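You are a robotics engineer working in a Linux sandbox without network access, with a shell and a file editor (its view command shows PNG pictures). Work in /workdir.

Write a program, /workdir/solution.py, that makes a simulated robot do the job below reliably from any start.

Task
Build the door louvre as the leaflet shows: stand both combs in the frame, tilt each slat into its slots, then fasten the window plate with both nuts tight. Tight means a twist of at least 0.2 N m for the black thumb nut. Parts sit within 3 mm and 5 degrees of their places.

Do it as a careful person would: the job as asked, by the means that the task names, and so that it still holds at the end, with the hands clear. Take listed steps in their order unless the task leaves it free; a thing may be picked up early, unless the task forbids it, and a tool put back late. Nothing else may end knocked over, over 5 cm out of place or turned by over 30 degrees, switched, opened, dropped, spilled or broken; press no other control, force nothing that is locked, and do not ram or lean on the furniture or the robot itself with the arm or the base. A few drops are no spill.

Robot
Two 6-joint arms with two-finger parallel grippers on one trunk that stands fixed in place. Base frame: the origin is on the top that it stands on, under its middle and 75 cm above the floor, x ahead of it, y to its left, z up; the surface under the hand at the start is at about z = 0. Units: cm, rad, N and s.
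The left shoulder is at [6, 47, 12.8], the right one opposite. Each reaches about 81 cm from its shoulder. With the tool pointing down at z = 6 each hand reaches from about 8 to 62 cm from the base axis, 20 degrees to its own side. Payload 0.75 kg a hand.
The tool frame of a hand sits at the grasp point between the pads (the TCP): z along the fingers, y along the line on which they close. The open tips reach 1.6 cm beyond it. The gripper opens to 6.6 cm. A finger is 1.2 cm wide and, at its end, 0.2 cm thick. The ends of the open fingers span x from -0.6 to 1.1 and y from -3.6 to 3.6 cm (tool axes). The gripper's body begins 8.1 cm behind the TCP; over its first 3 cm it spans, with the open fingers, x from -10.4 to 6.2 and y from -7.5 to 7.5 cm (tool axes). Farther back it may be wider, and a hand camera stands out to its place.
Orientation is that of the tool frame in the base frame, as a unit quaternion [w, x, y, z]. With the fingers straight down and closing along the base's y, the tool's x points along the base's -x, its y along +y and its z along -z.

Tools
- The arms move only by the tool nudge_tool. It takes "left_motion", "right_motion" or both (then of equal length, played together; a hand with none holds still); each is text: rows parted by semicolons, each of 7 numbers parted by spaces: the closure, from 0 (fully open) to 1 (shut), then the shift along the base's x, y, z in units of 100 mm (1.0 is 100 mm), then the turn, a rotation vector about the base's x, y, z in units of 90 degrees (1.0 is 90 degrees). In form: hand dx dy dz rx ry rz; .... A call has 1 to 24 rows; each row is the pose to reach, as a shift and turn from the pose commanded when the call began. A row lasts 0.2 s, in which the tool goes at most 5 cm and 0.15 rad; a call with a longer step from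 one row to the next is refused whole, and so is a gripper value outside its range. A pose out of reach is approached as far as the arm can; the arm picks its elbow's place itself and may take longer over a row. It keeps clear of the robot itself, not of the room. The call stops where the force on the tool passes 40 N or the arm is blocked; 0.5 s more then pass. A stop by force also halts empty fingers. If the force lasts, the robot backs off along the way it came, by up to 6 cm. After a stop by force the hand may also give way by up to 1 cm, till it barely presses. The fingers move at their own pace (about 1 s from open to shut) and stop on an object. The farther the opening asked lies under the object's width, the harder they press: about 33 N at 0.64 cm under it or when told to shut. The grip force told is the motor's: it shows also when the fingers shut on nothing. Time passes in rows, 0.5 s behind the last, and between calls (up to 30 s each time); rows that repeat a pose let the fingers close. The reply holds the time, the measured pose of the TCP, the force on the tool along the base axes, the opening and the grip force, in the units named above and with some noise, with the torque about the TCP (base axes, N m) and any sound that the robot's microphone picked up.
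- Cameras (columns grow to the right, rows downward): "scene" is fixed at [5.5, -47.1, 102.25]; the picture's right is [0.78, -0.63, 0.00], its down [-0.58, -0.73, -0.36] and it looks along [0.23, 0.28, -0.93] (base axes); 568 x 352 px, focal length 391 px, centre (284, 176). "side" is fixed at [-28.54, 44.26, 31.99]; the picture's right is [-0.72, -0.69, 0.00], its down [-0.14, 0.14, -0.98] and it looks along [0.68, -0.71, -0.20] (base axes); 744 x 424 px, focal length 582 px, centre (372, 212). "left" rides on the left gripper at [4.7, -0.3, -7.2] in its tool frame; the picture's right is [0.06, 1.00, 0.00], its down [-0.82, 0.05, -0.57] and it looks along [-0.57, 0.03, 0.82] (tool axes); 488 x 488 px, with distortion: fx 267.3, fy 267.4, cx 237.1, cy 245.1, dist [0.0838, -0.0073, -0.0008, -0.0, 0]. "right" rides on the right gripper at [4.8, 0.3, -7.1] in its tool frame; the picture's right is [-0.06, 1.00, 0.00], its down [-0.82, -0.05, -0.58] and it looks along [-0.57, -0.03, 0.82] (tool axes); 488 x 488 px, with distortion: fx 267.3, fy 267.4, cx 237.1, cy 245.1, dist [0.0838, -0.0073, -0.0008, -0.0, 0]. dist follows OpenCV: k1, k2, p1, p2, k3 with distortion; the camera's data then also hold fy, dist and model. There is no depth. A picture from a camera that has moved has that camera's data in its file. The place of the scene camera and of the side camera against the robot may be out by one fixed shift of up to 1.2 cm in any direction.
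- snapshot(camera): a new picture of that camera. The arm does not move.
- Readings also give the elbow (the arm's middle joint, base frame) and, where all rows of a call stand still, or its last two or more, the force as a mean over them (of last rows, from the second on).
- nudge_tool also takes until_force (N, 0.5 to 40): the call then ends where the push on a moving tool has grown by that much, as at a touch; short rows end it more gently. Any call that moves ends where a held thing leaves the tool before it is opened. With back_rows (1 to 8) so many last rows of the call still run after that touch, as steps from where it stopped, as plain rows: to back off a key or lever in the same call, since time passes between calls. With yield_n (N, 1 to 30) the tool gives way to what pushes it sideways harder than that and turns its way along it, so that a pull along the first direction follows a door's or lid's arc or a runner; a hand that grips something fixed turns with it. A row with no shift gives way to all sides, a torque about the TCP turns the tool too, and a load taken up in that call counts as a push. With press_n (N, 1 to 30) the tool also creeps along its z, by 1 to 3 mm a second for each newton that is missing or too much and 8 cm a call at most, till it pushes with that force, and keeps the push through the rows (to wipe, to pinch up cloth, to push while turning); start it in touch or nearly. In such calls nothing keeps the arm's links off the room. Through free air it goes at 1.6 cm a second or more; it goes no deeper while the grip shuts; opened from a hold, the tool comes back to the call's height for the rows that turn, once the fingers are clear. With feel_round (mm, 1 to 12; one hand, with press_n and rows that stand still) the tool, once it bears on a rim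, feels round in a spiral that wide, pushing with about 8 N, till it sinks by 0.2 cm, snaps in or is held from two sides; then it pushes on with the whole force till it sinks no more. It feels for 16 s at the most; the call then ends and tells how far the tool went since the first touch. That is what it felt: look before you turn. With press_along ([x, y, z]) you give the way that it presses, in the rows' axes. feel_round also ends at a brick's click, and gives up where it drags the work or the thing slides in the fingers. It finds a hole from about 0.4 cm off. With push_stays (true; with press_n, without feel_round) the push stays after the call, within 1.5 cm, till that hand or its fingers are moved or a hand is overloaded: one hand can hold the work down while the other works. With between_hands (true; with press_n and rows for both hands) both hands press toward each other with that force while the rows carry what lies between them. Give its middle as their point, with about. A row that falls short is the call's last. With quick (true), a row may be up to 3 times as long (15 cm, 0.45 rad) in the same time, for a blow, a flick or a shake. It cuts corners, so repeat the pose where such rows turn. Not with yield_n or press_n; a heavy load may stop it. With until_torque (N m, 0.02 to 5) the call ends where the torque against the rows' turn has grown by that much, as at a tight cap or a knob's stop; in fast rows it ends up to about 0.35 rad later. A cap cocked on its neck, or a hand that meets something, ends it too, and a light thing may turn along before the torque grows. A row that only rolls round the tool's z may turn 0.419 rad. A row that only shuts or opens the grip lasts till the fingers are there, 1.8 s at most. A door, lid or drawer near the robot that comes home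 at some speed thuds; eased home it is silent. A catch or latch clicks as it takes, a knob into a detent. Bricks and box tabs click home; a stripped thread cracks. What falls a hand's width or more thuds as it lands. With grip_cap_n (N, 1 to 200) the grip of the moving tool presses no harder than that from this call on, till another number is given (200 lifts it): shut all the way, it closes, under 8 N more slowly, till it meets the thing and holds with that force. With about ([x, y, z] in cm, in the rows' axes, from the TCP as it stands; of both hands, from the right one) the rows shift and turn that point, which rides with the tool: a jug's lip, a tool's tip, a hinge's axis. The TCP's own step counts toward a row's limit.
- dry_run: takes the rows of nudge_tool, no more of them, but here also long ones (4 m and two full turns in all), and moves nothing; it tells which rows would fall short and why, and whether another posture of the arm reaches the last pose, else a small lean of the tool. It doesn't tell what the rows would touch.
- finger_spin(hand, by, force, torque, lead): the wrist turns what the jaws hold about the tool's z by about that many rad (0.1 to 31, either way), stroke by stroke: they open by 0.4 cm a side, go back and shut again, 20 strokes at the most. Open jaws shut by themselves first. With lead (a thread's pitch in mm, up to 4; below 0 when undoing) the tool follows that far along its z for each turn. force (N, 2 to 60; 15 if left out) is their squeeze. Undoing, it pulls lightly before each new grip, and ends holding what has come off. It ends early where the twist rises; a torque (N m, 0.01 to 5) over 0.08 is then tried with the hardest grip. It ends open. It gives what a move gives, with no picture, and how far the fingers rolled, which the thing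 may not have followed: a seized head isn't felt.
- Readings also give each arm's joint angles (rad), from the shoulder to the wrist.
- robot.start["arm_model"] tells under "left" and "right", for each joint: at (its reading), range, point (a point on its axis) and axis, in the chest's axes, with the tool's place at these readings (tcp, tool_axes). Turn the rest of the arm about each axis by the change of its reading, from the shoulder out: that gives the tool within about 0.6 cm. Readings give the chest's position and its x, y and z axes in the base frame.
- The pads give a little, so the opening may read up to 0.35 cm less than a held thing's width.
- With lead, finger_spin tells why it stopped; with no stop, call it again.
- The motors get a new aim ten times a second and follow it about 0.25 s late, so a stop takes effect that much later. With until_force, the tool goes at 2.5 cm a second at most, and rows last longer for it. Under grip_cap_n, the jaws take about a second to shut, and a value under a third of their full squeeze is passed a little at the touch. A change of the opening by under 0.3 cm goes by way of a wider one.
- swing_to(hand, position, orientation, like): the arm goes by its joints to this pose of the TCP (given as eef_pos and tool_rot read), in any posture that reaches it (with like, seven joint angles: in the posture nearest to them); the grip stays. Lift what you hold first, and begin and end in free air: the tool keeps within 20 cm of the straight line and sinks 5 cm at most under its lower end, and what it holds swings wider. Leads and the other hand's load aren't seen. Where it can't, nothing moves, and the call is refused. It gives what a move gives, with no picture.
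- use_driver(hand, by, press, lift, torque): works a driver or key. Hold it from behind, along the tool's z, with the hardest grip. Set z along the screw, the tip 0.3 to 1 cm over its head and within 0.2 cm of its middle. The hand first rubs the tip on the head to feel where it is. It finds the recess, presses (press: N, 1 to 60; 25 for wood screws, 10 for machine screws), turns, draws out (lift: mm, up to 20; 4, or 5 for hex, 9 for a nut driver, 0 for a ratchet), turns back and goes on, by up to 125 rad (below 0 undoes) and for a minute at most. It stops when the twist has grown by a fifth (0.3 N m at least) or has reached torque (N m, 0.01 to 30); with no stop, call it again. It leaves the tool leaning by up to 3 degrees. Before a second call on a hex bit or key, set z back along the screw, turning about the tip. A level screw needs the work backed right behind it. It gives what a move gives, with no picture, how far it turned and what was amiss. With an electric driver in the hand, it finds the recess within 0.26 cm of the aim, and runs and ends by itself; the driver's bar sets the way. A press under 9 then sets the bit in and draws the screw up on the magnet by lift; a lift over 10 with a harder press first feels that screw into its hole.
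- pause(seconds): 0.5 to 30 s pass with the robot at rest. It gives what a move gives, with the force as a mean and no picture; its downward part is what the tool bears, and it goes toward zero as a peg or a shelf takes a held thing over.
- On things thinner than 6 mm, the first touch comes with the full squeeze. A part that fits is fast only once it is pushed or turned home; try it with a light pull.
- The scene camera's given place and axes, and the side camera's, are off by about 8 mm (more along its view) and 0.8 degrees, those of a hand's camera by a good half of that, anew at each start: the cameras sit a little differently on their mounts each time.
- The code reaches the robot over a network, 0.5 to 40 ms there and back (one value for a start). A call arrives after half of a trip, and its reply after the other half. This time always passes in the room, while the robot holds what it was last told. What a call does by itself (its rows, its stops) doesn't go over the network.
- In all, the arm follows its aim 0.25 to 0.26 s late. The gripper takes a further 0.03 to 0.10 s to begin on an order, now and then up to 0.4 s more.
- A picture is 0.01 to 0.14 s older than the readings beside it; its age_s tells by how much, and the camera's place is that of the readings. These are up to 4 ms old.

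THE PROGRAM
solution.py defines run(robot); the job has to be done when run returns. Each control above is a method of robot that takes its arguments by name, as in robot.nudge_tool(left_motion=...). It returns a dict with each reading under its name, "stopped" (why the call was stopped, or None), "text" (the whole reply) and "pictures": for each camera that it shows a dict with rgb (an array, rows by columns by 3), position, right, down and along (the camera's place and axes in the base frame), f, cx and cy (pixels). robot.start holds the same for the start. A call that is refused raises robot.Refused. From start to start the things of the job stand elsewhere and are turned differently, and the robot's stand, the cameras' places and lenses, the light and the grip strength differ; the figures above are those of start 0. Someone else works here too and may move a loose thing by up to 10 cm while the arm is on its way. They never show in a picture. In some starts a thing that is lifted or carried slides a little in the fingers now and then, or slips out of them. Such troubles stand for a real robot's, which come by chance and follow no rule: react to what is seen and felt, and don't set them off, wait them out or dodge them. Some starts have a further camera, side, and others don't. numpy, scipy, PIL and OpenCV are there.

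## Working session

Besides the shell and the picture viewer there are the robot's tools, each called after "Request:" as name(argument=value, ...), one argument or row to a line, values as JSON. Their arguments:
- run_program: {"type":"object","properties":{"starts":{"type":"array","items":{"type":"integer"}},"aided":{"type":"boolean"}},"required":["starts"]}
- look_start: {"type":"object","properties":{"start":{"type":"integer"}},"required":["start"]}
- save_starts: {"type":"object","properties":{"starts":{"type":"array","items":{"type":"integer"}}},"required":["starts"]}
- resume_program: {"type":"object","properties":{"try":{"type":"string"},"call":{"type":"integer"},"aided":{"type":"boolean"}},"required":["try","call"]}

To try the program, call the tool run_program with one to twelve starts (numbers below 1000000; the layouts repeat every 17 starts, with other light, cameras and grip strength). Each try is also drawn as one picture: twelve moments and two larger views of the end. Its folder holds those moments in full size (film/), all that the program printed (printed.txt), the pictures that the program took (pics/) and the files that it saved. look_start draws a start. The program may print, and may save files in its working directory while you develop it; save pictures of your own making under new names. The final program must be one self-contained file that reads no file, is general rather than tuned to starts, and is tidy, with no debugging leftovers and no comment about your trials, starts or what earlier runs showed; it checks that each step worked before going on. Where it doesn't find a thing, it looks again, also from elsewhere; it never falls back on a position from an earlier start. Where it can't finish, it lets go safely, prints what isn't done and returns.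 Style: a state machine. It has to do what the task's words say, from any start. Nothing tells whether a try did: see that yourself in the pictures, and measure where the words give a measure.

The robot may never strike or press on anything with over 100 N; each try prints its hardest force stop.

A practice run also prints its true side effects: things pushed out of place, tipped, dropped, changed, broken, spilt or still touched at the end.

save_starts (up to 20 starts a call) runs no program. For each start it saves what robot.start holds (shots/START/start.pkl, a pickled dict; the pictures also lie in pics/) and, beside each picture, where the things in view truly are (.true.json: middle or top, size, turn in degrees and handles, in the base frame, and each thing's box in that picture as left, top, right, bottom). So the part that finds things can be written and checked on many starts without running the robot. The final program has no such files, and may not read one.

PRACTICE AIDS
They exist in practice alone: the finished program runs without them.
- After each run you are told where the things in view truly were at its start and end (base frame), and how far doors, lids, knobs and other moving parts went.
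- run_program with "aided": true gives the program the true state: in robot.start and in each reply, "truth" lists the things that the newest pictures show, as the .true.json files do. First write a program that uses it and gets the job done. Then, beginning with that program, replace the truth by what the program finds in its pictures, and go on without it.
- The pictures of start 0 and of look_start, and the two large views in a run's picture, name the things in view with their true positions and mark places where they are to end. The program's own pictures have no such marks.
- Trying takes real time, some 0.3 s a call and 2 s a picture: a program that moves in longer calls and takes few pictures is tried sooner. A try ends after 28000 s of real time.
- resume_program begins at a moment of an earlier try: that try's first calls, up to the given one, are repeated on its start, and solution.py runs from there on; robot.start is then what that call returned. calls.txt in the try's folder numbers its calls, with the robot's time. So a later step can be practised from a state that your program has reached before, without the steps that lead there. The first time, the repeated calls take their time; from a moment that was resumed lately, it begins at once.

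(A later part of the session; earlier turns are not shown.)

```bash
cd /workdir; cat src/60_job.py
```

```text
# ---------------------------------------------------------------------------------------------
# The job
# ---------------------------------------------------------------------------------------------

class Job:
    """The state machine. Each state does one thing, checks it and returns the next state.

    locate > survey > choose > [search] > pick > ... > check > done > choose ... > finish
        comb, slat: [relay] > hand_over > gauge > stand or slot > slide_home
        plate:      lay
        nut:        [set_down > pick] > thread > tighten > check > regrip > tighten ...
    A state that fails raises Trouble, which leads to recover, and in the end to give_up.
    """

    PATIENCE, TORQUE = 10, 0.35

    def __init__(self, robot):
        self.robot, self.body = robot, Body(robot)
        self.left, self.right = self.body.arms
        self.bench = Bench(robot, self.body)
        self.steps = ([(COMB, seat) for seat in COMB_SEATS] + [(SLAT, seat) for seat in SLAT_SEATS]
                      + [(PLATE, PLATE_SEAT)] + [(NUT, seat) for seat in NUT_SEATS])
        self.part, self.lost_at, self.mistakes = None, None, []
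        self.setbacks, self.rounds, self.tight = 0, 0, False

    def run(self, state):
        while state and self.setbacks < self.PATIENCE + 3:
            try:
                state = state()
            except (Trouble, self.robot.Refused) as trouble:
                print("Setback in %s: %s" % (state.__name__, trouble))
                self.setbacks += 1
                remedy = getattr(trouble, "remedy", None) or self.recover
                state = remedy if self.setbacks < self.PATIENCE else self.give_up
        left = [NAMES[shape] for shape, _ in self.steps]
        print("Not done: " + ", ".join("%d x %s" % (left.count(name), name) for name in dict.fromkeys(left))
              if left else "The louvre is built and both nuts are tight.")

    # What the states share -----------------------------------------------------------------

    @property
    def seat(self):
        return self.bench.frame.pose @ self.steps[0][1]

    @property
    def blade(self):
        return BLADES[self.part.shape]

    @staticmethod
    def best(options, lack):
        """The cheapest of (cost, ...) options."""
        option = min(options, key=lambda option: option[0], default=None)
        if option is None:
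            raise Trouble(lack)
        return option[1:]

    def swing(self, path, pose):
        return path.swing(pose, self.bench.terrain())

    def aside(self, arm, y):
        """The path that takes an arm clear of work at this y."""
        y = max(20, y + 26) if arm is self.left else min(-30, y - 26)
        return self.swing(arm.path().fingers(arm.OPEN), shift(27, y, 18) @ DOWN)

    def go(self, arm, pose):
        """Takes one arm to the pose and the other out of its way."""
        path = arm.path() if arm.load else arm.path().fingers(arm.OPEN)
        self.body.move(self.swing(path, pose), self.aside(self.body.other(arm), pose[1, 3]))

    def squeeze(self, arm, width):
        self.body.grip(arm, 0)
        if not self.holds(arm, width):
            raise Trouble("the fingers did not close on the part")
        self.part.give_to(arm)

    @staticmethod
    def holds(arm, width):
        return max(width - 0.45, 0.03) < arm.width < width + 0.2

    def sight(self, view, cov, share=0.7):
        """Measures how the part sits in the fingers."""
        if not self.bench.update(view, self.part, cov, share, 20):
            raise Trouble("the part does not show in the fingers")

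    def flip_for(self, nominal):
        """The flip of the held part in which its grip is most like the nominal one."""
        return max(FLIPS[self.part.shape], key=lambda flip: np.trace((self.part.grip @ flip @ nominal)[:3, :3]))

    def lose(self, how):
        """Forgets where the part is, so that it will be searched for."""
        self.part.give_to(None)
        self.lost_at, self.part.pose = self.part.pose[:3, 3], None
        return Trouble(how)

    # States: finding things ----------------------------------------------------------------

    def locate(self):
        """Finds the kitting board; if need be with the hands out of the way, or from the side."""
        pictures = self.robot.start["pictures"]
        view = View(pictures["scene"])
        if self.setbacks:
            self.body.move(*(self.swing(arm.path(), shift(30, y, 26) @ DOWN) for arm, y in zip(self.body.arms, (50, -72))))
            view = self.bench.picture("side" if "side" in pictures and self.setbacks % 3 == 0 else "scene")
        board = find_board(view)
        if board is None:
            raise Trouble("the kitting board does not show")
        self.bench.lay_out(board)
        return self.survey

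    def survey(self):
        """Calibrates both arms on a round of looks at the board."""
        bench, arms = self.bench, self.body.arms
        mounted, looks = dict.fromkeys(arms, False), dict.fromkeys(arms, 0)
        for arm in arms:
            arm.calibration = Calibration(arm.linkage, arm.calibration.nominal_mount)
        for poses in (None, (shift(-6, 32, 12), shift(0, -2, 14) @ rx(-30)),
                      (shift(-9, 25, 14) @ rx(-45), shift(-2, -6, 14) @ rx(35)),
                      (shift(-6, 36, 14) @ rz(-40), shift(0, 0, 14) @ rz(-90))):
            if poses:
                self.body.move(*(self.swing(arm.path(), bench.board.pose @ pose @ DOWN) for arm, pose in zip(arms, poses)))
            for arm in arms:
                view = bench.picture(arm.side)
                mounted[arm] = mounted[arm] or bench.learn_mount(arm, view)
                looks[arm] += bench.look(arm, view).calibrated
        if min(looks.values()) < 2:
            raise Trouble("the hand cameras do not show the kit where the fixed camera does")
        self.setbacks = 0
        return self.choose

    def choose(self):
        """Takes up the leaflet's next step, with the nearest part that suits it."""
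        if not self.steps:
            return self.finish
        loose = [part for part in self.bench.parts if part.shape is self.steps[0][0] and not part.fitted]
        self.part = min(loose, key=lambda part: np.inf if part.pose is None else np.linalg.norm(gap(part.pose, self.seat)[:3]))
        self.lost_at = carry(self.bench.board.pose, (-15, 8, 0))
        return self.search if self.part.pose is None else self.pick

    def viewpoints(self, spot):
        """The ways for a hand's camera to look down on a spot, as (cost, arm, pose)."""
        for arm, yaw, lean in itertools.product(self.body.arms, (0, -35, 35), (15, 0, -15, -30, -45)):
            pose = shift(*spot[:2], 2) @ rz(yaw + 7 * self.setbacks) @ ry(lean) @ DOWN @ shift(z=-16)
            if arm.margin(pose) > 0.05:
                yield (arm is self.left) + abs(yaw) / 50 + abs(lean) / 40 - 4 * min(arm.margin(pose), 0.3), arm, pose

    def find(self, view, near=None):
        """Takes the part to be the one that the picture shows, and notes the other nut if that shows too."""
        found = [pose for pose in Finder(self.bench, view, self.part).find()
                 if all(np.linalg.norm(pose[:3, 3] - mistake) > 1.5 for mistake in self.mistakes)]
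        if not found:
            return False
        self.part.pose = min(found, key=lambda pose: near is not None and np.linalg.norm(pose[:3, 3] - near) > 2.5)
        for other in self.bench.parts:
            if other.shape is self.part.shape is NUT and other.pose is None:
                other.pose = next((pose for pose in found if np.linalg.norm(gap(pose, self.part.pose)[:3]) > 2), None)
        self.part.on_rest = False
        return True

    def search(self):
        """Looks for the part where it was last, then farther and farther from there."""
        spots = carry(self.bench.board.pose, list(itertools.product((-19, -4, 11), range(-44, 45, 22), (0,))))
        for spot in [self.lost_at, *sorted(spots, key=lambda spot: np.linalg.norm(spot - self.lost_at))]:
            options = list(self.viewpoints(spot))
            if options:
                arm, pose = self.best(options, "")
                self.go(arm, pose)
                if self.find(self.bench.look(arm)):
                    return self.pick
        self.mistakes = []
        raise Trouble("the %s is nowhere to be seen" % NAMES[self.part.shape])

    # States: taking a part and putting it down ---------------------------------------------

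    def picks(self):
        """The ways to take the part as it lies, as (cost, arm, pose)."""
        shape, terrain = self.part.shape, self.bench.terrain(self.part, spare=0.2)
        hand = hand_points(WIDTHS[shape] + 1.2)
        for arm in self.body.arms:
            for cost, grip in pick_grips(shape, arm.side):
                pose = self.part.pose @ grip
                room = terrain.clearance(carry(pose, hand)) - 0.3 * (shape is NUT) if pose[2, 2] < -0.5 else 0
                if room > 0:
                    depth = min(DEPTHS[shape], room + 0.1)
                    pose = pose @ shift(z=depth)
                    margin = arm.margin(pose, pose @ shift(z=-6), shift(z=2) @ pose @ shift(z=-4))
                    if margin > 0:
                        yield cost - depth - 4 * min(margin, 0.2) - 0.05 * margin + 0.05 * pose[0, 0], arm, pose

    def pick(self):
        """Looks at the part from close by and, once it lies as expected, takes it."""
        part, bench = self.part, self.bench
        for _ in range(4):
            if part.shape is NUT and np.linalg.norm(gap(part.pose, self.seat)[:2]) < 0.6:
                return self.check
            arm, pose = self.best(self.picks(), "no hand can take the part as it lies")
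            self.go(arm, pose @ shift(z=-6))
            before, view = part.pose, bench.look(arm)
            if not (part.on_rest and bench.update(view, part, spread((0.3, 0.3, 0.03), (0.3, 0.3, 3)), 0.8)
                    or self.find(view, before[:3, 3])):
                self.mistakes.append(before[:3, 3])
                raise self.lose("the part is not where it was")
            if part.shape is NUT:
                part.pose = part.pose @ turn(EZ * rotvec(inv(part.pose) @ before)[2])
            else:
                part.pose = max((part.pose @ flip for flip in (HALF_TURNS if part.shape is not COMB else [shift()])),
                                key=lambda pose: np.trace((inv(before) @ pose)[:3, :3]))
            if np.linalg.norm(gap(before, part.pose) * (1, 1, 1, 7, 7, 7)) < 1:
                break
        pose, width = part.pose @ inv(before) @ pose, WIDTHS[part.shape]
        path = arm.path().fingers(width + 1.3).line(pose @ shift(z=-2.5))
        if part.shape is NUT:
            self.body.approach(path, pose, pose[:3, 2], 0.15)
        else:
            self.body.push(path.line(pose, 1.0))
        self.squeeze(arm, width)
        self.body.move(arm.path().by(2 * EZ, 1.0).back(4, 2.0))
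        return self.carry_on

    def carry_on(self):
        """Goes on according to which hand holds the part, and how."""
        part, arm = self.part, self.part.holder
        if part.shape is NUT:
            return self.thread if arm is self.right and part.grip[2, 2] < -0.99 else self.set_down
        if part.shape is PLATE:
            return self.lay
        if arm is self.left:
            return self.hand_over
        return self.show if self.holds(arm, self.blade.thickness) else self.relay

    def resting_places(self):
        """The ways to put the held part down on a free, level spot, as (cost, pose of the tool)."""
        part, arm = self.part, self.part.holder
        terrain, points = self.bench.terrain(spare=0.3), carry(part.grip, part.shape.table[:, :3])
        radius = np.abs(part.shape.table[:, :2]).max() + 1.7
        ring = np.c_[np.vstack([disc(0, 0, radius * size) for size in (0.3, 0.65, 1)]), np.zeros(48)]
        for spot in carry(self.bench.board.pose, list(itertools.product(range(-20, 8, 3), range(-36, 45, 4), (0,)))):
            heights = terrain.under(spot + ring)
            reach = self.right.margin(shift(*spot[:2], 4) @ DOWN)
            if part.shape is NUT and (np.ptp(heights) > 0.1 or reach < 0.2):
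                continue
            for yaw, lean in itertools.product(range(-180, 180, 45), range(-40, 51, 10) if part.shape is NUT else (0,)):
                pose = rz(yaw) @ ry(lean) @ DOWN
                pose = shift(*(spot - (pose @ part.grip)[:3, 3])) @ pose
                pose = shift(z=-terrain.clearance(carry(pose, points))) @ pose
                tilt = np.arccos(np.clip((pose @ part.grip)[2, 2], -1, 1)) * (part.shape is NUT)
                lift = max(0, 0.1 - terrain.clearance(carry(pose, hand_points(arm.width + 1))))
                if lift < 0.8:
                    yield (tilt + lift + 0.3 * np.ptp(heights) + 0.003 * np.linalg.norm(gap(pose, arm.pose) * (1, 1, 1, 5, 5, 5)),
                           shift(z=lift) @ pose)

    def put_down(self):
        arm = self.part.holder
        options = sorted(self.resting_places(), key=lambda option: option[0])
        pose = next((pose for _, pose in options if arm.margin(pose, shift(z=5) @ pose) > 0.1), None)
        if pose is None:
            raise Trouble("there is no place to put the part down")
        self.go(arm, shift(z=5) @ pose)
        self.body.push(arm.path().line(shift(z=1) @ pose).line(pose, 0.3))
        self.part.give_to(None)
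        self.body.grip(arm, arm.width + 1.0)
        self.body.push(arm.path().back(4))

    def set_down(self):
        """Puts down a part that is held the wrong way, a nut upright and within the right hand's reach."""
        self.put_down()
        self.lost_at, self.part.pose = self.part.pose[:3, 3], None
        self.rounds += 1
        if self.rounds > 3:
            raise Trouble("the part keeps lying the wrong way")
        return self.search

    # States: combs and slats ---------------------------------------------------------------

    def stations(self, flip, grips):
        """Where between the hands to hold the blade on edge, for the hands to have these grips."""
        terrain = self.bench.terrain(spare=0.5)
        for x, y, z, yaw in itertools.product((24, 27, 30), (-15, -12, -9), (13.5, 15.5), (0, -12, 12, -24, 24)):
            pose = shift(x, y, z) @ rz(yaw) @ rx(90)
            tools = [(arm, pose @ grip) for arm, grip in grips]
            margin = min(arm.margin(tool, tool @ shift(z=-6)) for arm, tool in tools)
            room = min(terrain.clearance(carry(tool, hand_points(5))) for _, tool in tools)
            yield (-min(margin, 0.3) - 0.2 * min(room, 1.0) + 0.002 * abs(yaw)
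                   + 0.004 * np.linalg.norm(pose[:3, 3] - (27, -12, 13.5)), pose @ inv(flip))

    def meet(self, taker, flip, grip, width, *later):
        """Holds the blade out to the other hand, which stops short of this grip."""
        part, giver = self.part, self.part.holder
        place, = self.best(self.stations(flip, [(giver, inv(part.grip @ flip)), (taker, grip), *later]), "")
        self.body.move(self.swing(giver.path(), place @ inv(part.grip)),
                       self.swing(taker.path().fingers(width + 1.8), place @ flip @ grip @ shift(z=-6.5)))

    def pass_on(self, taker, flip, grip, width, *later):
        """The other hand takes the held blade with this grip."""
        part, giver = self.part, self.part.holder
        self.meet(taker, flip, grip, width, *later)
        if giver.width > 1:
            self.sight(self.bench.look(giver), spread((0.7, 0.1, 0.4), (4, 7, 2)))
        self.bench.update(self.bench.look(taker), part, spread(0.1, 0.5))
        pose = part.pose @ flip @ grip
        self.body.approach(taker.path().line(pose @ shift(z=-3), 2.0), pose, pose[:3, 2], 0.25)
        self.squeeze(taker, width)
        self.body.grip(giver, giver.width + 1.7)
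        self.body.move(giver.path().back(2.5, 1.25).fingers(giver.OPEN).back(3 if giver is self.left else 6, 2.0))

    def relay(self):
        """The left hand takes the blade by its edges."""
        flip = self.flip_for(DOWN if self.right.width > 1 else self.blade.pinched)
        self.pass_on(self.left, flip, self.blade.held, WIDTHS[self.part.shape], (self.right, self.blade.pinched))
        return self.hand_over

    def hand_over(self):
        """The right hand pinches the blade."""
        self.pass_on(self.right, self.flip_for(self.blade.held), self.blade.pinched, self.blade.thickness)
        return self.gauge

    def show(self):
        """Brings the pinched blade before the left camera again."""
        self.meet(self.left, self.flip_for(self.blade.pinched), self.blade.held, self.left.OPEN)
        return self.gauge

    def level_in_pinch(self):
        """Between the pads a blade can only lie in their middle plane."""
        grip = self.part.grip
        normal = EY * np.sign(grip[1, 2])
        self.part.grip = axes(grip[:3, 0] * (1, 0, 1), grip[:3, 1] * (1, 0, 1), normal, grip[:3, 3] * (1, 0, 1))

    def gauge(self):
        """The left camera measures how the blade sits in the pinch."""
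        self.sight(self.bench.look(self.left), spread((0.5, 0.5, 0.2), (2, 2, 6)))
        self.level_in_pinch()
        nominal = self.blade.pinched
        off = gap(nominal @ shift(*TIP), inv(self.part.grip @ self.flip_for(nominal)) @ shift(*TIP))
        if abs(off[0]) > 0.8 or abs(off[1]) > 0.35 + 0.5 * (self.part.shape is COMB) or abs(off[5]) > 10 * DEG:
            raise Trouble("the part sits askew in the pinch", self.relay)
        return self.stand if self.part.shape is COMB else self.slot

    def tool_for(self, offset):
        """The right tool's pose with the blade at this offset from its seat."""
        if self.part.shape is COMB:
            return self.seat @ offset @ inv(self.part.grip)
        pinched = inv(self.part.grip @ self.flip_for(self.blade.pinched))
        flip = max(HALF_TURNS[:2], key=lambda flip: self.right.margin(self.seat @ flip @ pinched))
        return self.seat @ offset @ flip @ pinched

    def back_out(self, how):
        self.body.push(self.right.path().line(self.tool_for(shift(y=self.blade.entry + 2)), 0.7))
        return Trouble(how)

    def take_aim(self):
        """The right camera sees the frame, and the pinched blade edge on."""
        view = self.bench.follow_frame(self.bench.look(self.right))
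        self.bench.update(view, self.part, spread((0.02, 0.02, 0.06), (0.2, 0.4, 0.1)), 0.5, 15)
        return 0.12 * ((self.setbacks + 1) % 3 - 1)

    def stand(self):
        """Starts the comb in its grooves: the left end first and against its back, then the right end."""
        part, arm, body, bench, entry = self.part, self.right, self.body, self.bench, self.blade.entry
        corner = shift(-COMB_HALF[0], -COMB_HALF[1])

        def tool(along, out, aside, tilt):
            return self.tool_for(shift(along, out, aside) @ corner @ rz(tilt) @ inv(corner))

        def watch():
            seen = bench.update(bench.look(self.left), part, spread((0.2, 0.3, 0.1), (0.5, 0.5, 3)))
            self.level_in_pinch()
            return seen

        lookout = shift(*self.seat[:2, 3] - (7.75, -21), 8.2) @ rz(-45) @ ry(-25) @ DOWN
        body.move(self.swing(arm.path(), tool(0, entry + 4, 0, 0)).line(tool(0.2, entry + 1.3, 0, 2.5)),
                  self.swing(self.left.path().by(6 * EY, 3.0), lookout))
        watch()
        aside = self.take_aim()
        body.approach(arm.path(), tool(0.2, entry + 0.3, aside, 2.5), -EZ, 0.12)
        body.push(arm.path().line(tool(0.2, entry - 0.8, aside, 2.5), 0.3).line(tool(-0.15, entry - 0.8, aside, 2.5), 0.12)
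                  .wait().line(tool(-0.12, entry - 0.85, aside, 1.2), 0.1).line(tool(-0.1, entry - 0.9, aside, 0), 0.1)
                  .line(tool(0, entry - 1.3, 0, 0), 0.2))
        seen, off = watch(), untwist(inv(self.seat) @ part.pose)
        if not seen or off[1] > entry - 0.8 or abs(off[5]) > 1.5 * DEG:
            raise self.back_out("the comb caught on the frame")
        return self.slide_home

    def slot(self):
        """Starts the slat in its slots."""
        arm, body, entry, way = self.right, self.body, self.blade.entry, -self.seat[:3, 1]
        body.move(self.swing(arm.path(), self.tool_for(shift(y=entry + 4))).line(self.tool_for(shift(y=entry + 1.3))),
                  self.aside(self.left, self.seat[1, 3] + 15))
        aside = self.take_aim()
        body.approach(arm.path(), self.tool_for(shift(0, entry + 0.3, aside)), way, 0.15)
        if body.push(arm.path().line(self.tool_for(shift(0, entry - 1.6, aside)), 0.4)) @ way < -0.5:
            raise self.back_out("the slat caught on the combs")
        return self.slide_home

    def slide_home(self):
        """Slides the blade down as far as the fingers have room, and lets go."""
        part, arm, body, way = self.part, self.right, self.body, -self.seat[:3, 1]
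        short = -0.15 if part.shape is COMB else 0.8 if self.steps[0][1] is SLAT_SEATS[0] else 0.25
        if body.push(arm.path().line(self.tool_for(shift(y=short)), 0.5), until_force=14) @ way < -0.5:
            raise self.back_out("the part did not slide home")
        part.give_to(None)
        body.grip(arm, self.blade.thickness + 0.55)
        body.push(arm.path().by(-3.5 * way, 1.0).by(-2 * way, 2.0))
        return self.check

    def repinch(self):
        """Pinches a blade that stands short of its seat."""
        arm, blade = self.right, self.blade
        pose = max((self.part.pose @ flip @ blade.pinched for flip in HALF_TURNS[:2]), key=arm.margin)
        self.go(arm, pose @ shift(z=-5))
        self.body.approach(arm.path().fingers(blade.thickness + 0.7).wait(4), pose @ shift(z=-1.3), pose[:3, 2], 0.15)
        self.body.push(arm.path().line(pose, 0.4))
        self.squeeze(arm, blade.thickness)
        self.level_in_pinch()
        return self.slide_home

    # States: the plate and the nuts --------------------------------------------------------

    def settle(self, seated, top, bottom):
        """Lowers the held part over the studs' tops, feeling round; gives how high above its seat it stays."""
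        arm = self.right
        self.body.approach(arm.path(), shift(z=top + 0.3) @ seated, -EZ, 0.15)
        path = arm.path().line(shift(z=top - 0.15) @ seated, 0.25)
        for row in range(22):
            path.to(shift(*(0.04 + 0.012 * row) * rz(45 * row)[:2, 0], top - 0.15 - 0.005 * row) @ seated)
        self.body.push(path)
        self.body.push(arm.path().line(shift(z=bottom) @ seated, 0.25))
        return arm.miss(seated)[2]

    def lay(self):
        """Lays the plate over the studs."""
        part, arm = self.part, self.right
        part.grip = part.grip @ self.flip_for(BAR_GRIP)
        for height, cov in ((6, spread((0.5, 0.1, 0.3), (2, 5, 1))), (2.6, spread((0.1, 0.1, 0.15), (1, 1.5, 0.5)))):
            self.go(arm, shift(z=height) @ self.seat @ inv(part.grip))
            self.sight(self.bench.follow_frame(self.bench.look(arm)), cov)
        if self.settle(self.seat @ inv(part.grip), 1.25, 0.3) > 0.75:
            self.body.push(arm.path().by(3 * EZ, 0.7))
            raise Trouble("the plate did not go over the studs")
        part.give_to(None)
        self.body.grip(arm, WIDTHS[PLATE] + 1.0)
        self.body.push(arm.path().by(3 * EZ, 1.0))
        return self.check

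    def thread(self):
        """Puts the nut on its stud, down to where the thread begins."""
        part, arm = self.part, self.right

        def seated():
            return shift(*self.seat[:3, 3]) @ DOWN @ shift(*-part.grip[:3, 3])

        self.go(arm, shift(z=3) @ seated())
        view = self.bench.follow_frame(self.bench.look(arm))
        if not self.bench.update(view, part, spread(0.2, (3, 3, 0.01)), 0.55, 18) or part.grip[2, 2] > -0.99:
            raise Trouble("the nut sits askew in the fingers", self.set_down)
        if self.settle(seated(), 1.1, THREADED - 0.2) > THREADED + 0.27:
            self.body.push(arm.path().by(2.5 * EZ, 0.7))
            raise Trouble("the nut did not go over the stud")
        part.give_to(None)
        self.rounds, self.tight = 0, False
        return self.tighten

    def regrip(self):
        """Centres the fingers on the nut again."""
        arm, pose = self.right, self.part.pose @ wheel_grip(0.5)
        pose = shift(*self.seat[:2, 3], pose[2, 3]) @ DOWN
        self.body.approach(self.swing(arm.path().fingers(WIDTHS[NUT] + 1.0), pose @ shift(z=-2.5)), pose, -EZ, 0.15)
        return self.tighten

    def tighten(self):
        """Runs the nut down for one round of strokes; one that was tight too high up is eased first."""
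        arm = self.right
        if self.tight:
            self.body.spin(arm, -2 * np.pi)
        self.tight = self.body.spin(arm, 31, torque=self.TORQUE)
        self.body.push(arm.path().fingers(max(arm.width, WIDTHS[NUT] + 1.0)).wait(3).by(3 * EZ, 1.0))
        self.rounds += 1
        if self.rounds > 7:
            raise Trouble("the nut does not come tight", self.check)
        return self.check

    # States: checking, recovering and ending -----------------------------------------------

    def check(self):
        """Looks whether the part is in its seat, or on the way there."""
        part, arm, shape = self.part, self.right, self.part.shape
        self.go(arm, shift(*self.seat[:2, 3] - (5, 4 * (shape is SLAT)), 16) @ DOWN)
        part.pose = None
        view = self.bench.follow_frame(self.bench.look(arm))
        if shape in BLADES:
            fits = [self.bench.measure(view, part, spread((0.1, 0.4, 0.05), (1, 1, 1 + out)), self.seat @ shift(y=out))
                    for out in (0, 1, 2, 3)]
        else:
            fits = [self.bench.measure(view, part, spread((0.05, 0.05, 0.3), (1, 1, 0.01)), self.seat @ shift(z=out))
                    for out in (0, 0.7)]
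        fit = max(fits, key=lambda fit: fit.share * (fit.matched.sum() >= 25))
        part.pose = fit.pose if fit.good(0.65, 25) else self.seat
        if not fit.good(0.65, 25):
            raise self.lose("the part is not in its seat")
        off = untwist(inv(self.seat) @ fit.pose)
        home = np.linalg.norm(off[:3]) < 0.25 and np.linalg.norm(off[3:]) < 3 * DEG
        if home and (self.tight or shape is not NUT):
            return self.done
        if shape is NUT and not self.tight:
            return self.regrip
        if shape is PLATE:
            raise self.lose("the plate does not lie flat")
        raise Trouble("the part is short of its seat", self.regrip if shape is NUT else self.repinch)

    def done(self):
        self.part.pose, self.part.fitted = self.seat, True
        self.steps.pop(0)
        self.setbacks, self.rounds, self.tight, self.mistakes = 0, 0, False, []
        return self.choose

    def free_hands(self):
        """Notes whether the part is still held, and draws back the hands that do not hold it."""
        part = self.part
        if part and part.holder and part.holder.width <= 0.03:
            part.give_to(None)
        for arm in self.body.arms:
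            if not arm.load and arm.width < arm.OPEN - 0.3:
                self.body.grip(arm, arm.width + 0.7 if arm.opening < 0.1 else arm.width)
                self.body.push(arm.path().back(5))

    def recover(self):
        """Takes stock after a setback and picks the state to go on with."""
        part, was_held = self.part, self.part and self.part.holder
        self.free_hands()
        if part is None:
            return self.locate
        if part.holder:
            widths = (WIDTHS[part.shape], self.blade.thickness) if part.shape in BLADES else (WIDTHS[part.shape],)
            sound = any(self.holds(part.holder, width) for width in widths) and self.setbacks % 5
            return self.carry_on if sound else self.set_down
        if part.pose is None:
            return self.search
        if np.linalg.norm(gap(part.pose, self.seat)[:3]) < 4:
            return self.check
        if was_held or self.setbacks > 1:
            self.lose("")
            return self.search
        part.on_rest = False
        return self.pick

    def give_up(self):
        """Puts down what is held."""
        self.free_hands()
        if self.part and self.part.holder:
            self.put_down()
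        return self.finish

    def finish(self):
        """Takes both hands clear of the work."""
        self.body.move(self.aside(self.left, 0), self.aside(self.right, -24))


def run(robot):
    job = Job(robot)
    job.run(job.locate)
```

```bash
cd /workdir; cat src/20_vision.py src/40_bench.py
```

```text
# ---------------------------------------------------------------------------------------------
# Fitting shapes to pictures
# ---------------------------------------------------------------------------------------------

class View:
    """A picture with its lens. Bodies are (shape, pose in the camera's frame)."""

    BINS = 8

    def __init__(self, picture):
        self.rgb = np.asarray(picture["rgb"], np.float32)[..., :3]
        self.size = np.array(self.rgb.shape[1::-1])
        self.told = axes(picture["right"], picture["down"], picture["along"], picture["position"])
        self.focal = np.array([picture["f"], picture.get("fy", picture["f"])], float)
        self.centre = np.array([picture["cx"], picture["cy"]], float)
        self.dist = np.array(picture.get("dist", np.zeros(5)), float)
        self.soft = cv2.GaussianBlur(self.rgb, (0, 0), 0.7)
        self.light = float(np.percentile(self.soft[::4, ::4, 1], 85)) / 170
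        self.blocked = np.zeros(self.rgb.shape[:2], np.uint8)
        red, green, blue = np.log(cv2.GaussianBlur(self.rgb, (0, 0), 1.0) + 8).transpose(2, 0, 1)
        self.is_blue = (blue - green > 0.2) & (blue - red > 0.42)
        self.is_green = (green - red > 0.16) & (green - blue > 0.07)
        self.is_yellow = (green - blue > 0.55) & (red - green > 0.05) & (red - green < 0.33)
        self.tint = np.hypot(green - red, blue - green)
        self.nearest = {}

    def project(self, points):
        depth = np.maximum(points[..., 2], 0.05)
        x, y = points[..., 0] / depth, points[..., 1] / depth
        k1, k2, p1, p2, k3 = self.dist
        r = np.minimum(x * x + y * y, 4.0)
        grow = 1 + r * (k1 + r * (k2 + r * k3))
        return np.stack([x * grow + 2 * p1 * x * y + p2 * (r + 2 * x * x),
                         y * grow + p1 * (r + 2 * y * y) + 2 * p2 * x * y], -1) * self.focal + self.centre

    def rays(self, pixels):
        lens = np.array([[self.focal[0], 0, self.centre[0]], [0, self.focal[1], self.centre[1]], [0, 0, 1]])
        flat = cv2.undistortPoints(np.array(pixels, float).reshape(-1, 1, 2), lens, self.dist)
        return np.c_[flat.reshape(-1, 2), np.ones(len(flat))]

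    def at(self, image, pixels):
        index = np.clip(np.round(pixels).astype(int), 0, self.size - 1)
        return image[index[..., 1], index[..., 0]]

    def shows(self, points, margin=3):
        """Which points fall in the picture, clear of the hand's own fingers."""
        pixels = self.project(points)
        inside = ((pixels >= margin) & (pixels < self.size - margin)).all(-1) & (points[..., 2] > 1)
        return inside & (self.at(self.blocked, pixels) == 0)

    def hidden(self, points, bodies):
        hidden = np.zeros(len(points), bool)
        for shape, pose in bodies:
            into = inv(pose)
            hidden |= shape.hides(into[:3, 3], carry(into, points))
        return hidden

    def outline(self, bodies, screens=()):
        """The bodies' visible edges: points, directions, deviations in pixels and body numbers."""
        rows = []
        for number, (shape, pose) in enumerate(bodies):
            points = carry(pose, shape.table[:, :3])
            table = shape.table[self.shows(points)]
            points = carry(pose, table[:, :3])
            along, face, other, twin = (table[:, i:i + 3] @ pose[:3, :3].T for i in (3, 6, 9, 12))
            sight = unit(points)
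            front, beside = (sight * face).sum(1) < 1e-6, (sight * other).sum(1) < 0
            keep = (front != beside) | (front & (table[:, 15] > 0))
            keep &= np.abs((sight * along).sum(1)) < 0.97
            normal = unit(np.cross(sight, along))
            width = np.abs((twin * normal).sum(1)) * self.focal[0] / points[:, 2] * beside
            keep &= front | (width > 2.5) | ~twin.any(1)
            sigma = 0.5 + np.where(width < 3.5, 0.6 * width, 0.5)
            rows.append(np.c_[points, along, sigma, np.full(len(sigma), number),
                              np.full(len(sigma), shape.blue)][keep])
        rows = np.vstack(rows)
        return rows[~self.hidden(rows[:, :3], list(bodies) + list(screens))]

    def linearise(self, rows, pivot):
        """Pixels, edge normals and how the pixels move with a twist in the pivot's frame."""
        points = rows[:, :3]
        pixels = self.project(points)
        slope = np.stack([(self.project(points + 1e-3 * e) - pixels) * 1e3 for e in np.eye(3)], -1)
        along = unit(np.einsum("nij,nj->ni", slope, rows[:, 3:6]))
        slope = slope @ pivot[:3, :3]
        lever = carry(inv(pivot), points)
        motion = np.concatenate([slope, np.cross(lever[:, None], slope)], -1)
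        return pixels, np.c_[-along[:, 1], along[:, 0]], motion

    def nearest_edges(self, blue):
        """For each edge direction and pixel, the nearest edge pixel of that direction."""
        if blue not in self.nearest:
            logs = np.log(cv2.GaussianBlur(self.rgb, (0, 0), 1.0) + 30 * self.light)
            gx, gy = (cv2.Sobel(logs, cv2.CV_32F, *order) * 125 for order in ((1, 0), (0, 1)))
            found = cv2.Canny(gx.astype(np.int16), gy.astype(np.int16), 25, 50, L2gradient=True) > 0
            near_blue = cv2.dilate(self.is_blue.astype(np.uint8), np.ones((5, 5), np.uint8)) > 0
            found &= (self.blocked == 0) & (near_blue | (not blue))
            angle = 0.5 * np.arctan2((2 * gx * gy).sum(2), (gx * gx - gy * gy).sum(2))
            maps = []
            for k in range(self.BINS):
                edges = found & (np.abs(np.sin(angle - k * np.pi / self.BINS)) < 0.36)
                edges[0, 0] = True
                label = cv2.distanceTransformWithLabels((~edges).astype(np.uint8), cv2.DIST_L2, 3,
                                                        labelType=cv2.DIST_LABEL_PIXEL)[1]
                maps.append(np.argwhere(edges)[:, ::-1].astype(np.int16)[label - 1])
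            self.nearest[blue] = np.array(maps)
        return self.nearest[blue]

    def search(self, rows, pivot, cov, tries):
        """Pulls many guesses onto the nearest edges and gives the best distinct twists."""
        rng = np.random.default_rng(0)
        rows = rows[rng.permutation(len(rows))[:260]]
        pixels, normal, motion = self.linearise(rows, pivot)
        across = np.einsum("ni,nij->nj", normal, motion)
        bins = np.round(np.arctan2(normal[:, 1], normal[:, 0]) * self.BINS / np.pi).astype(int) % self.BINS
        kinds = [(self.nearest_edges(blue), rows[:, 8] == blue) for blue in (False, True)
                 if (rows[:, 8] == blue).any()]
        guess = rng.standard_normal((tries, 6)) @ np.linalg.cholesky(cov).T * 1.2
        guess[0] = 0
        prior = np.linalg.inv(cov)
        for reach in (14, 10, 7, 5, 4, 3, 2.5, 2, 2):
            now = pixels + np.einsum("nij,tj->tni", motion, guess)
            index = np.clip(np.round(now).astype(int), 0, self.size - 1)
            miss = np.zeros_like(now)
            for maps, mine in kinds:
                miss[:, mine] = maps[bins[mine], index[:, mine, 1], index[:, mine, 0]] - now[:, mine]
            near = 1 / (1 + (miss ** 2).sum(2) / reach ** 2) ** 2
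            weight = near / (4 * reach ** 2)
            normal_eq = (weight[:, :, None] * across).transpose(0, 2, 1) @ across + prior
            pull = (weight * (miss * normal).sum(2)) @ across - guess @ prior
            guess = guess + np.linalg.solve(normal_eq, pull[..., None])[..., 0]
        score = near.mean(1) - 0.004 * ((guess @ prior) * guess).sum(1)
        best = []
        for i in np.argsort(-score):
            if len(best) == 3 or score[i] < score.max() - 0.12:
                break
            if all(np.abs(across @ (guess[i] - other)).max() > 4 for other in best):
                best.append(guess[i])
        return best

    def edge_offsets(self, pixels, normal, reach):
        """How far along each normal the nearest clear edge lies; NaN where there is none."""
        steps = np.arange(-reach - 1.5, reach + 1.6, 0.5)
        profile = 0
        for side in (-1.0, 0.0, 1.0):
            grid = (pixels + side * normal[:, ::-1] * (1, -1))[:, None] + steps[:, None] * normal[:, None]
            grid = grid.astype(np.float32)
            profile = profile + cv2.remap(self.soft, grid[..., 0], grid[..., 1], cv2.INTER_LINEAR,
                                          borderMode=cv2.BORDER_REPLICATE) / 3
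        slope = np.linalg.norm(profile[:, 4:] - profile[:, :-4], axis=2)
        contrast = slope / (profile[:, 2:-2].mean(2) + 40 * self.light)
        left, mid, right = slope[:, :-2], slope[:, 1:-1], slope[:, 2:]
        peak = (mid >= left) & (mid > right) & (contrast[:, 1:-1] > 0.09)
        offset = steps[3:-3] + 0.25 * (left - right) / np.minimum(left - 2 * mid + right, -1e-6)
        merit = np.where(peak, np.sqrt(np.minimum(contrast[:, 1:-1], 0.6)) / (1 + (offset / reach) ** 2 * 3), 0)
        pick = np.arange(len(pixels)), merit.argmax(1)
        return np.where(merit[pick] > 0, offset[pick], np.nan)

    def refine(self, bodies, screens, pivot, cov, six):
        """Sub-pixel fit from a close guess."""
        prior = np.linalg.inv(cov)
        fit = Fit(pivot, len(bodies))
        for stage, reach in enumerate((4, 3, 2, 2)):
            change = pivot @ twist(six) @ inv(pivot)
            if stage % 2 == 0:
                rows = self.outline([(shape, change @ pose) for shape, pose in bodies], screens)
                if len(rows) < 12:
                    return fit
                back = inv(change)
                points, along = carry(back, rows[:, :3]), rows[:, 3:6] @ back[:3, :3].T
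            rows[:, :3], rows[:, 3:6] = carry(change, points), along @ change[:3, :3].T
            pixels, normal, motion = self.linearise(rows, pivot @ shift(*six[:3]))
            across = np.einsum("ni,nij->nj", normal, motion)
            offset = self.edge_offsets(pixels, normal, reach)
            seen, offset, step = ~np.isnan(offset), np.nan_to_num(offset), np.zeros(6)
            for _ in range(4):
                miss = (offset - across @ step) / (rows[:, 6] * reach * 0.6)
                weight = seen / (1 + miss ** 2) ** 2 / rows[:, 6] ** 2 / 4
                information = (across * weight[:, None]).T @ across
                step = np.linalg.solve(information + prior, across.T @ (weight * offset) - prior @ six)
            six = untwist(moved(twist(six), step))
        good = seen & (np.abs(offset - across @ step) < 0.5 + rows[:, 6])
        owner = rows[:, 7].astype(int)
        fit.six, fit.pose, fit.information = six, pivot @ twist(six), information
        fit.visible = np.bincount(owner, minlength=len(bodies))
        fit.matched = np.bincount(owner, good, minlength=len(bodies))
        fit.share, fit.surprise = good.mean(), float(six @ prior @ six)
        fit.cov = np.linalg.inv(information + prior)
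        return fit

    def fit(self, bodies, pivot, cov, screens=(), tries=60):
        """Moves the bodies as one, by a twist of this covariance in the pivot's frame, onto the edges."""
        rows = self.outline(bodies, screens)
        if len(rows) < 12:
            return Fit(pivot, len(bodies))
        guesses = self.search(rows, pivot, cov, tries) if tries else [np.zeros(6)]
        fits = [self.refine(bodies, screens, pivot, cov, six) for six in guesses]
        return max(fits, key=lambda fit: fit.matched.sum() / max(fit.visible.sum(), 0.7 * len(rows))
                   - 0.003 * fit.surprise)


class Fit:
    """The outcome of a fit: the pivot's new pose, and how many edge points agree with it."""

    def __init__(self, pose, bodies):
        self.pose, self.six = pose, np.zeros(6)
        self.information, self.cov = np.zeros((6, 6)), np.eye(6)
        self.visible, self.matched = np.zeros(bodies), np.zeros(bodies)
        self.share, self.surprise = 0.0, 0.0

    def good(self, share=0.55, points=30):
        return self.share >= share and self.matched.sum() >= points



# ---------------------------------------------------------------------------------------------
# What lies where
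# ---------------------------------------------------------------------------------------------

class Part:
    """A thing on the bench. While an arm holds it, grip is its pose in that tool's frame."""

    def __init__(self, shape, place=None):
        self.shape, self.place = shape, place
        self.holder, self.grip, self.on_rest, self.fitted = None, None, place is not None, False

    @property
    def pose(self):
        return self.holder.pose @ self.grip if self.holder else self.place

    @pose.setter
    def pose(self, pose):
        self.place, self.grip = pose, inv(self.holder.pose) @ pose if self.holder else None

    def give_to(self, arm):
        pose = self.pose
        if self.holder:
            self.holder.load = None
        if arm:
            arm.load = self
        self.holder, self.on_rest = arm, False
        self.pose = pose


def kit_parts(board):
    rests = ([(BOARD, shift()), (FRAME, FRAME_REST), (PLATE, PLATE_REST)]
             + [(COMB, rest) for rest in COMB_RESTS] + [(SLAT, rest) for rest in SLAT_RESTS])
    return [Part(shape, board @ rest) for shape, rest in rests]


def find_board(view):
    """The kitting board's pose in a fixed camera's picture, from its green and the blue combs; or None."""
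    cell, into = 0.5, inv(view.told)
    ground = np.stack(np.meshgrid(np.arange(-10, 90, cell), np.arange(-90, 70, cell), [2.0]), -1)[:, :, 0]
    points = carry(into, ground)
    green, blue = ((view.at(mask, view.project(points)) & view.shows(points)).astype(np.float32)
                   for mask in (view.is_green, view.is_blue))
    patch = np.stack(np.meshgrid(*[np.arange(-45, 45.1, cell)] * 2, [0.0]), -1)[:, :, 0]

    def covers(pose, half):
        return (np.abs(carry(inv(pose), patch)[..., :2]) < half).all(-1).astype(np.float32)

    guesses = []
    for yaw in range(0, 360, 3):
        combs = sum(covers(rz(yaw) @ rest, np.add(COMB_HALF, 0.5)) for rest in COMB_RESTS)
        score = (cv2.filter2D(green, -1, covers(rz(yaw), BOARD_HALF), borderType=cv2.BORDER_CONSTANT)
                 + cv2.filter2D(blue, -1, 3 * combs, borderType=cv2.BORDER_CONSTANT))
        guesses.append((score.max(), yaw, *ground.reshape(-1, 3)[score.argmax(), :2]))
    _, yaw, x, y = max(guesses)
    board = into @ shift(x, y) @ rz(yaw)
    for cov, tries in ((spread(1.2, (0.8, 0.8, 2)), 400), (spread(0.3, 0.4), 20)):
        fit = view.fit([(part.shape, part.pose) for part in kit_parts(board)], board, cov, tries=tries)
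        board = fit.pose
    board = view.told @ board
    return shift(*board[:2, 3]) @ turn(EZ * np.arctan2(board[1, 0], board[0, 0])) if fit.good(0.45, 400) else None


class Bench:
    """The parts, and the looks that keep them and the arms' calibration up to date."""

    def __init__(self, robot, body):
        self.robot, self.body, self.parts = robot, body, []

    def lay_out(self, board):
        self.parts = kit_parts(board) + [Part(NUT), Part(NUT)]
        self.board, self.frame = self.parts[:2]

    def picture(self, camera):
        return View(self.robot.snapshot(camera=camera)["pictures"][camera])

    def known(self, *besides):
        return [part for part in self.parts if part.pose is not None and part not in besides]

    def terrain(self, *besides, spare=1.5):
        return Terrain([(part.shape, part.pose) for part in self.known(*besides) if not part.holder], spare)

    @staticmethod
    def bodies(view, parts):
        return [(part.shape, inv(view.camera) @ part.pose) for part in parts]

    def learn_mount(self, arm, view):
        """Finds the camera's place on the hand from where the fingers show."""
        calibration = arm.calibration
        mount = calibration.mount()
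        fit = view.fit([(finger_edges(arm.width), inv(mount))], np.eye(4), spread(0.4, 0.35), tries=120)
        if fit.good(0.85):
            calibration.learn(calibration.mount, mount @ inv(fit.pose), fit.cov + spread(0.05, 0.1))
        return fit.good(0.85)

    def look(self, arm, view=None):
        """Takes a picture with the hand's camera and calibrates the arm on the parts that lie still."""
        view = view or self.picture(arm.side)
        view.camera = arm.camera
        for hand in self.body.arms:
            block_fingers(view, inv(hand.pose) @ view.camera, hand.width)
        model = arm.calibration.camera_model(arm.joints)
        doubt = arm.calibration.doubt(model)
        still = [part for part in self.known() if not part.holder]
        tries = int(np.clip(200 * np.sqrt(np.trace(doubt[:3, :3])), 20, 600))
        fit = view.fit(self.bodies(view, still), np.eye(4), doubt + spread(0.12, 0.25),
                       self.bodies(view, self.known(*still)), tries)
        view.kit, view.calibrated = fit, fit.good(0.6, 120)
        if view.calibrated:
            arm.calibration.learn(model, view.camera @ inv(fit.pose), fit.cov + spread(0.025, 0.05))
            view.camera = arm.camera
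        return view

    def measure(self, view, part, cov, guess=None, tries=40):
        """Fits one part near a guess, with this covariance in its own frame; the fit's pose is in the world."""
        pose = inv(view.camera) @ (part.pose if guess is None else guess)
        fit = view.fit([(part.shape, pose)], pose, cov, self.bodies(view, self.known(part)), tries)
        fit.pose = view.camera @ fit.pose
        return fit

    def update(self, view, part, cov, share=0.7, points=25):
        """Moves the part to where the picture shows it; tells whether it does."""
        fit = self.measure(view, part, cov, tries=120)
        if fit.good(share, points):
            part.pose = fit.pose
        return fit.good(share, points)

    def follow_frame(self, view):
        """The frame has a little play in its stops; moves it, with all that is in it, to where it shows."""
        parts = [self.frame] + [part for part in self.parts if part.fitted]
        pivot = inv(view.camera) @ self.frame.pose
        fit = view.fit(self.bodies(view, parts), pivot, spread((0.1, 0.1, 0.03), (0.05, 0.05, 0.4)),
                       self.bodies(view, self.known(*parts)), 20)
        for part in parts if fit.good(0.6, 60) else ():
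            part.pose = view.camera @ fit.pose @ inv(pivot) @ inv(view.camera) @ part.pose
        return view
```

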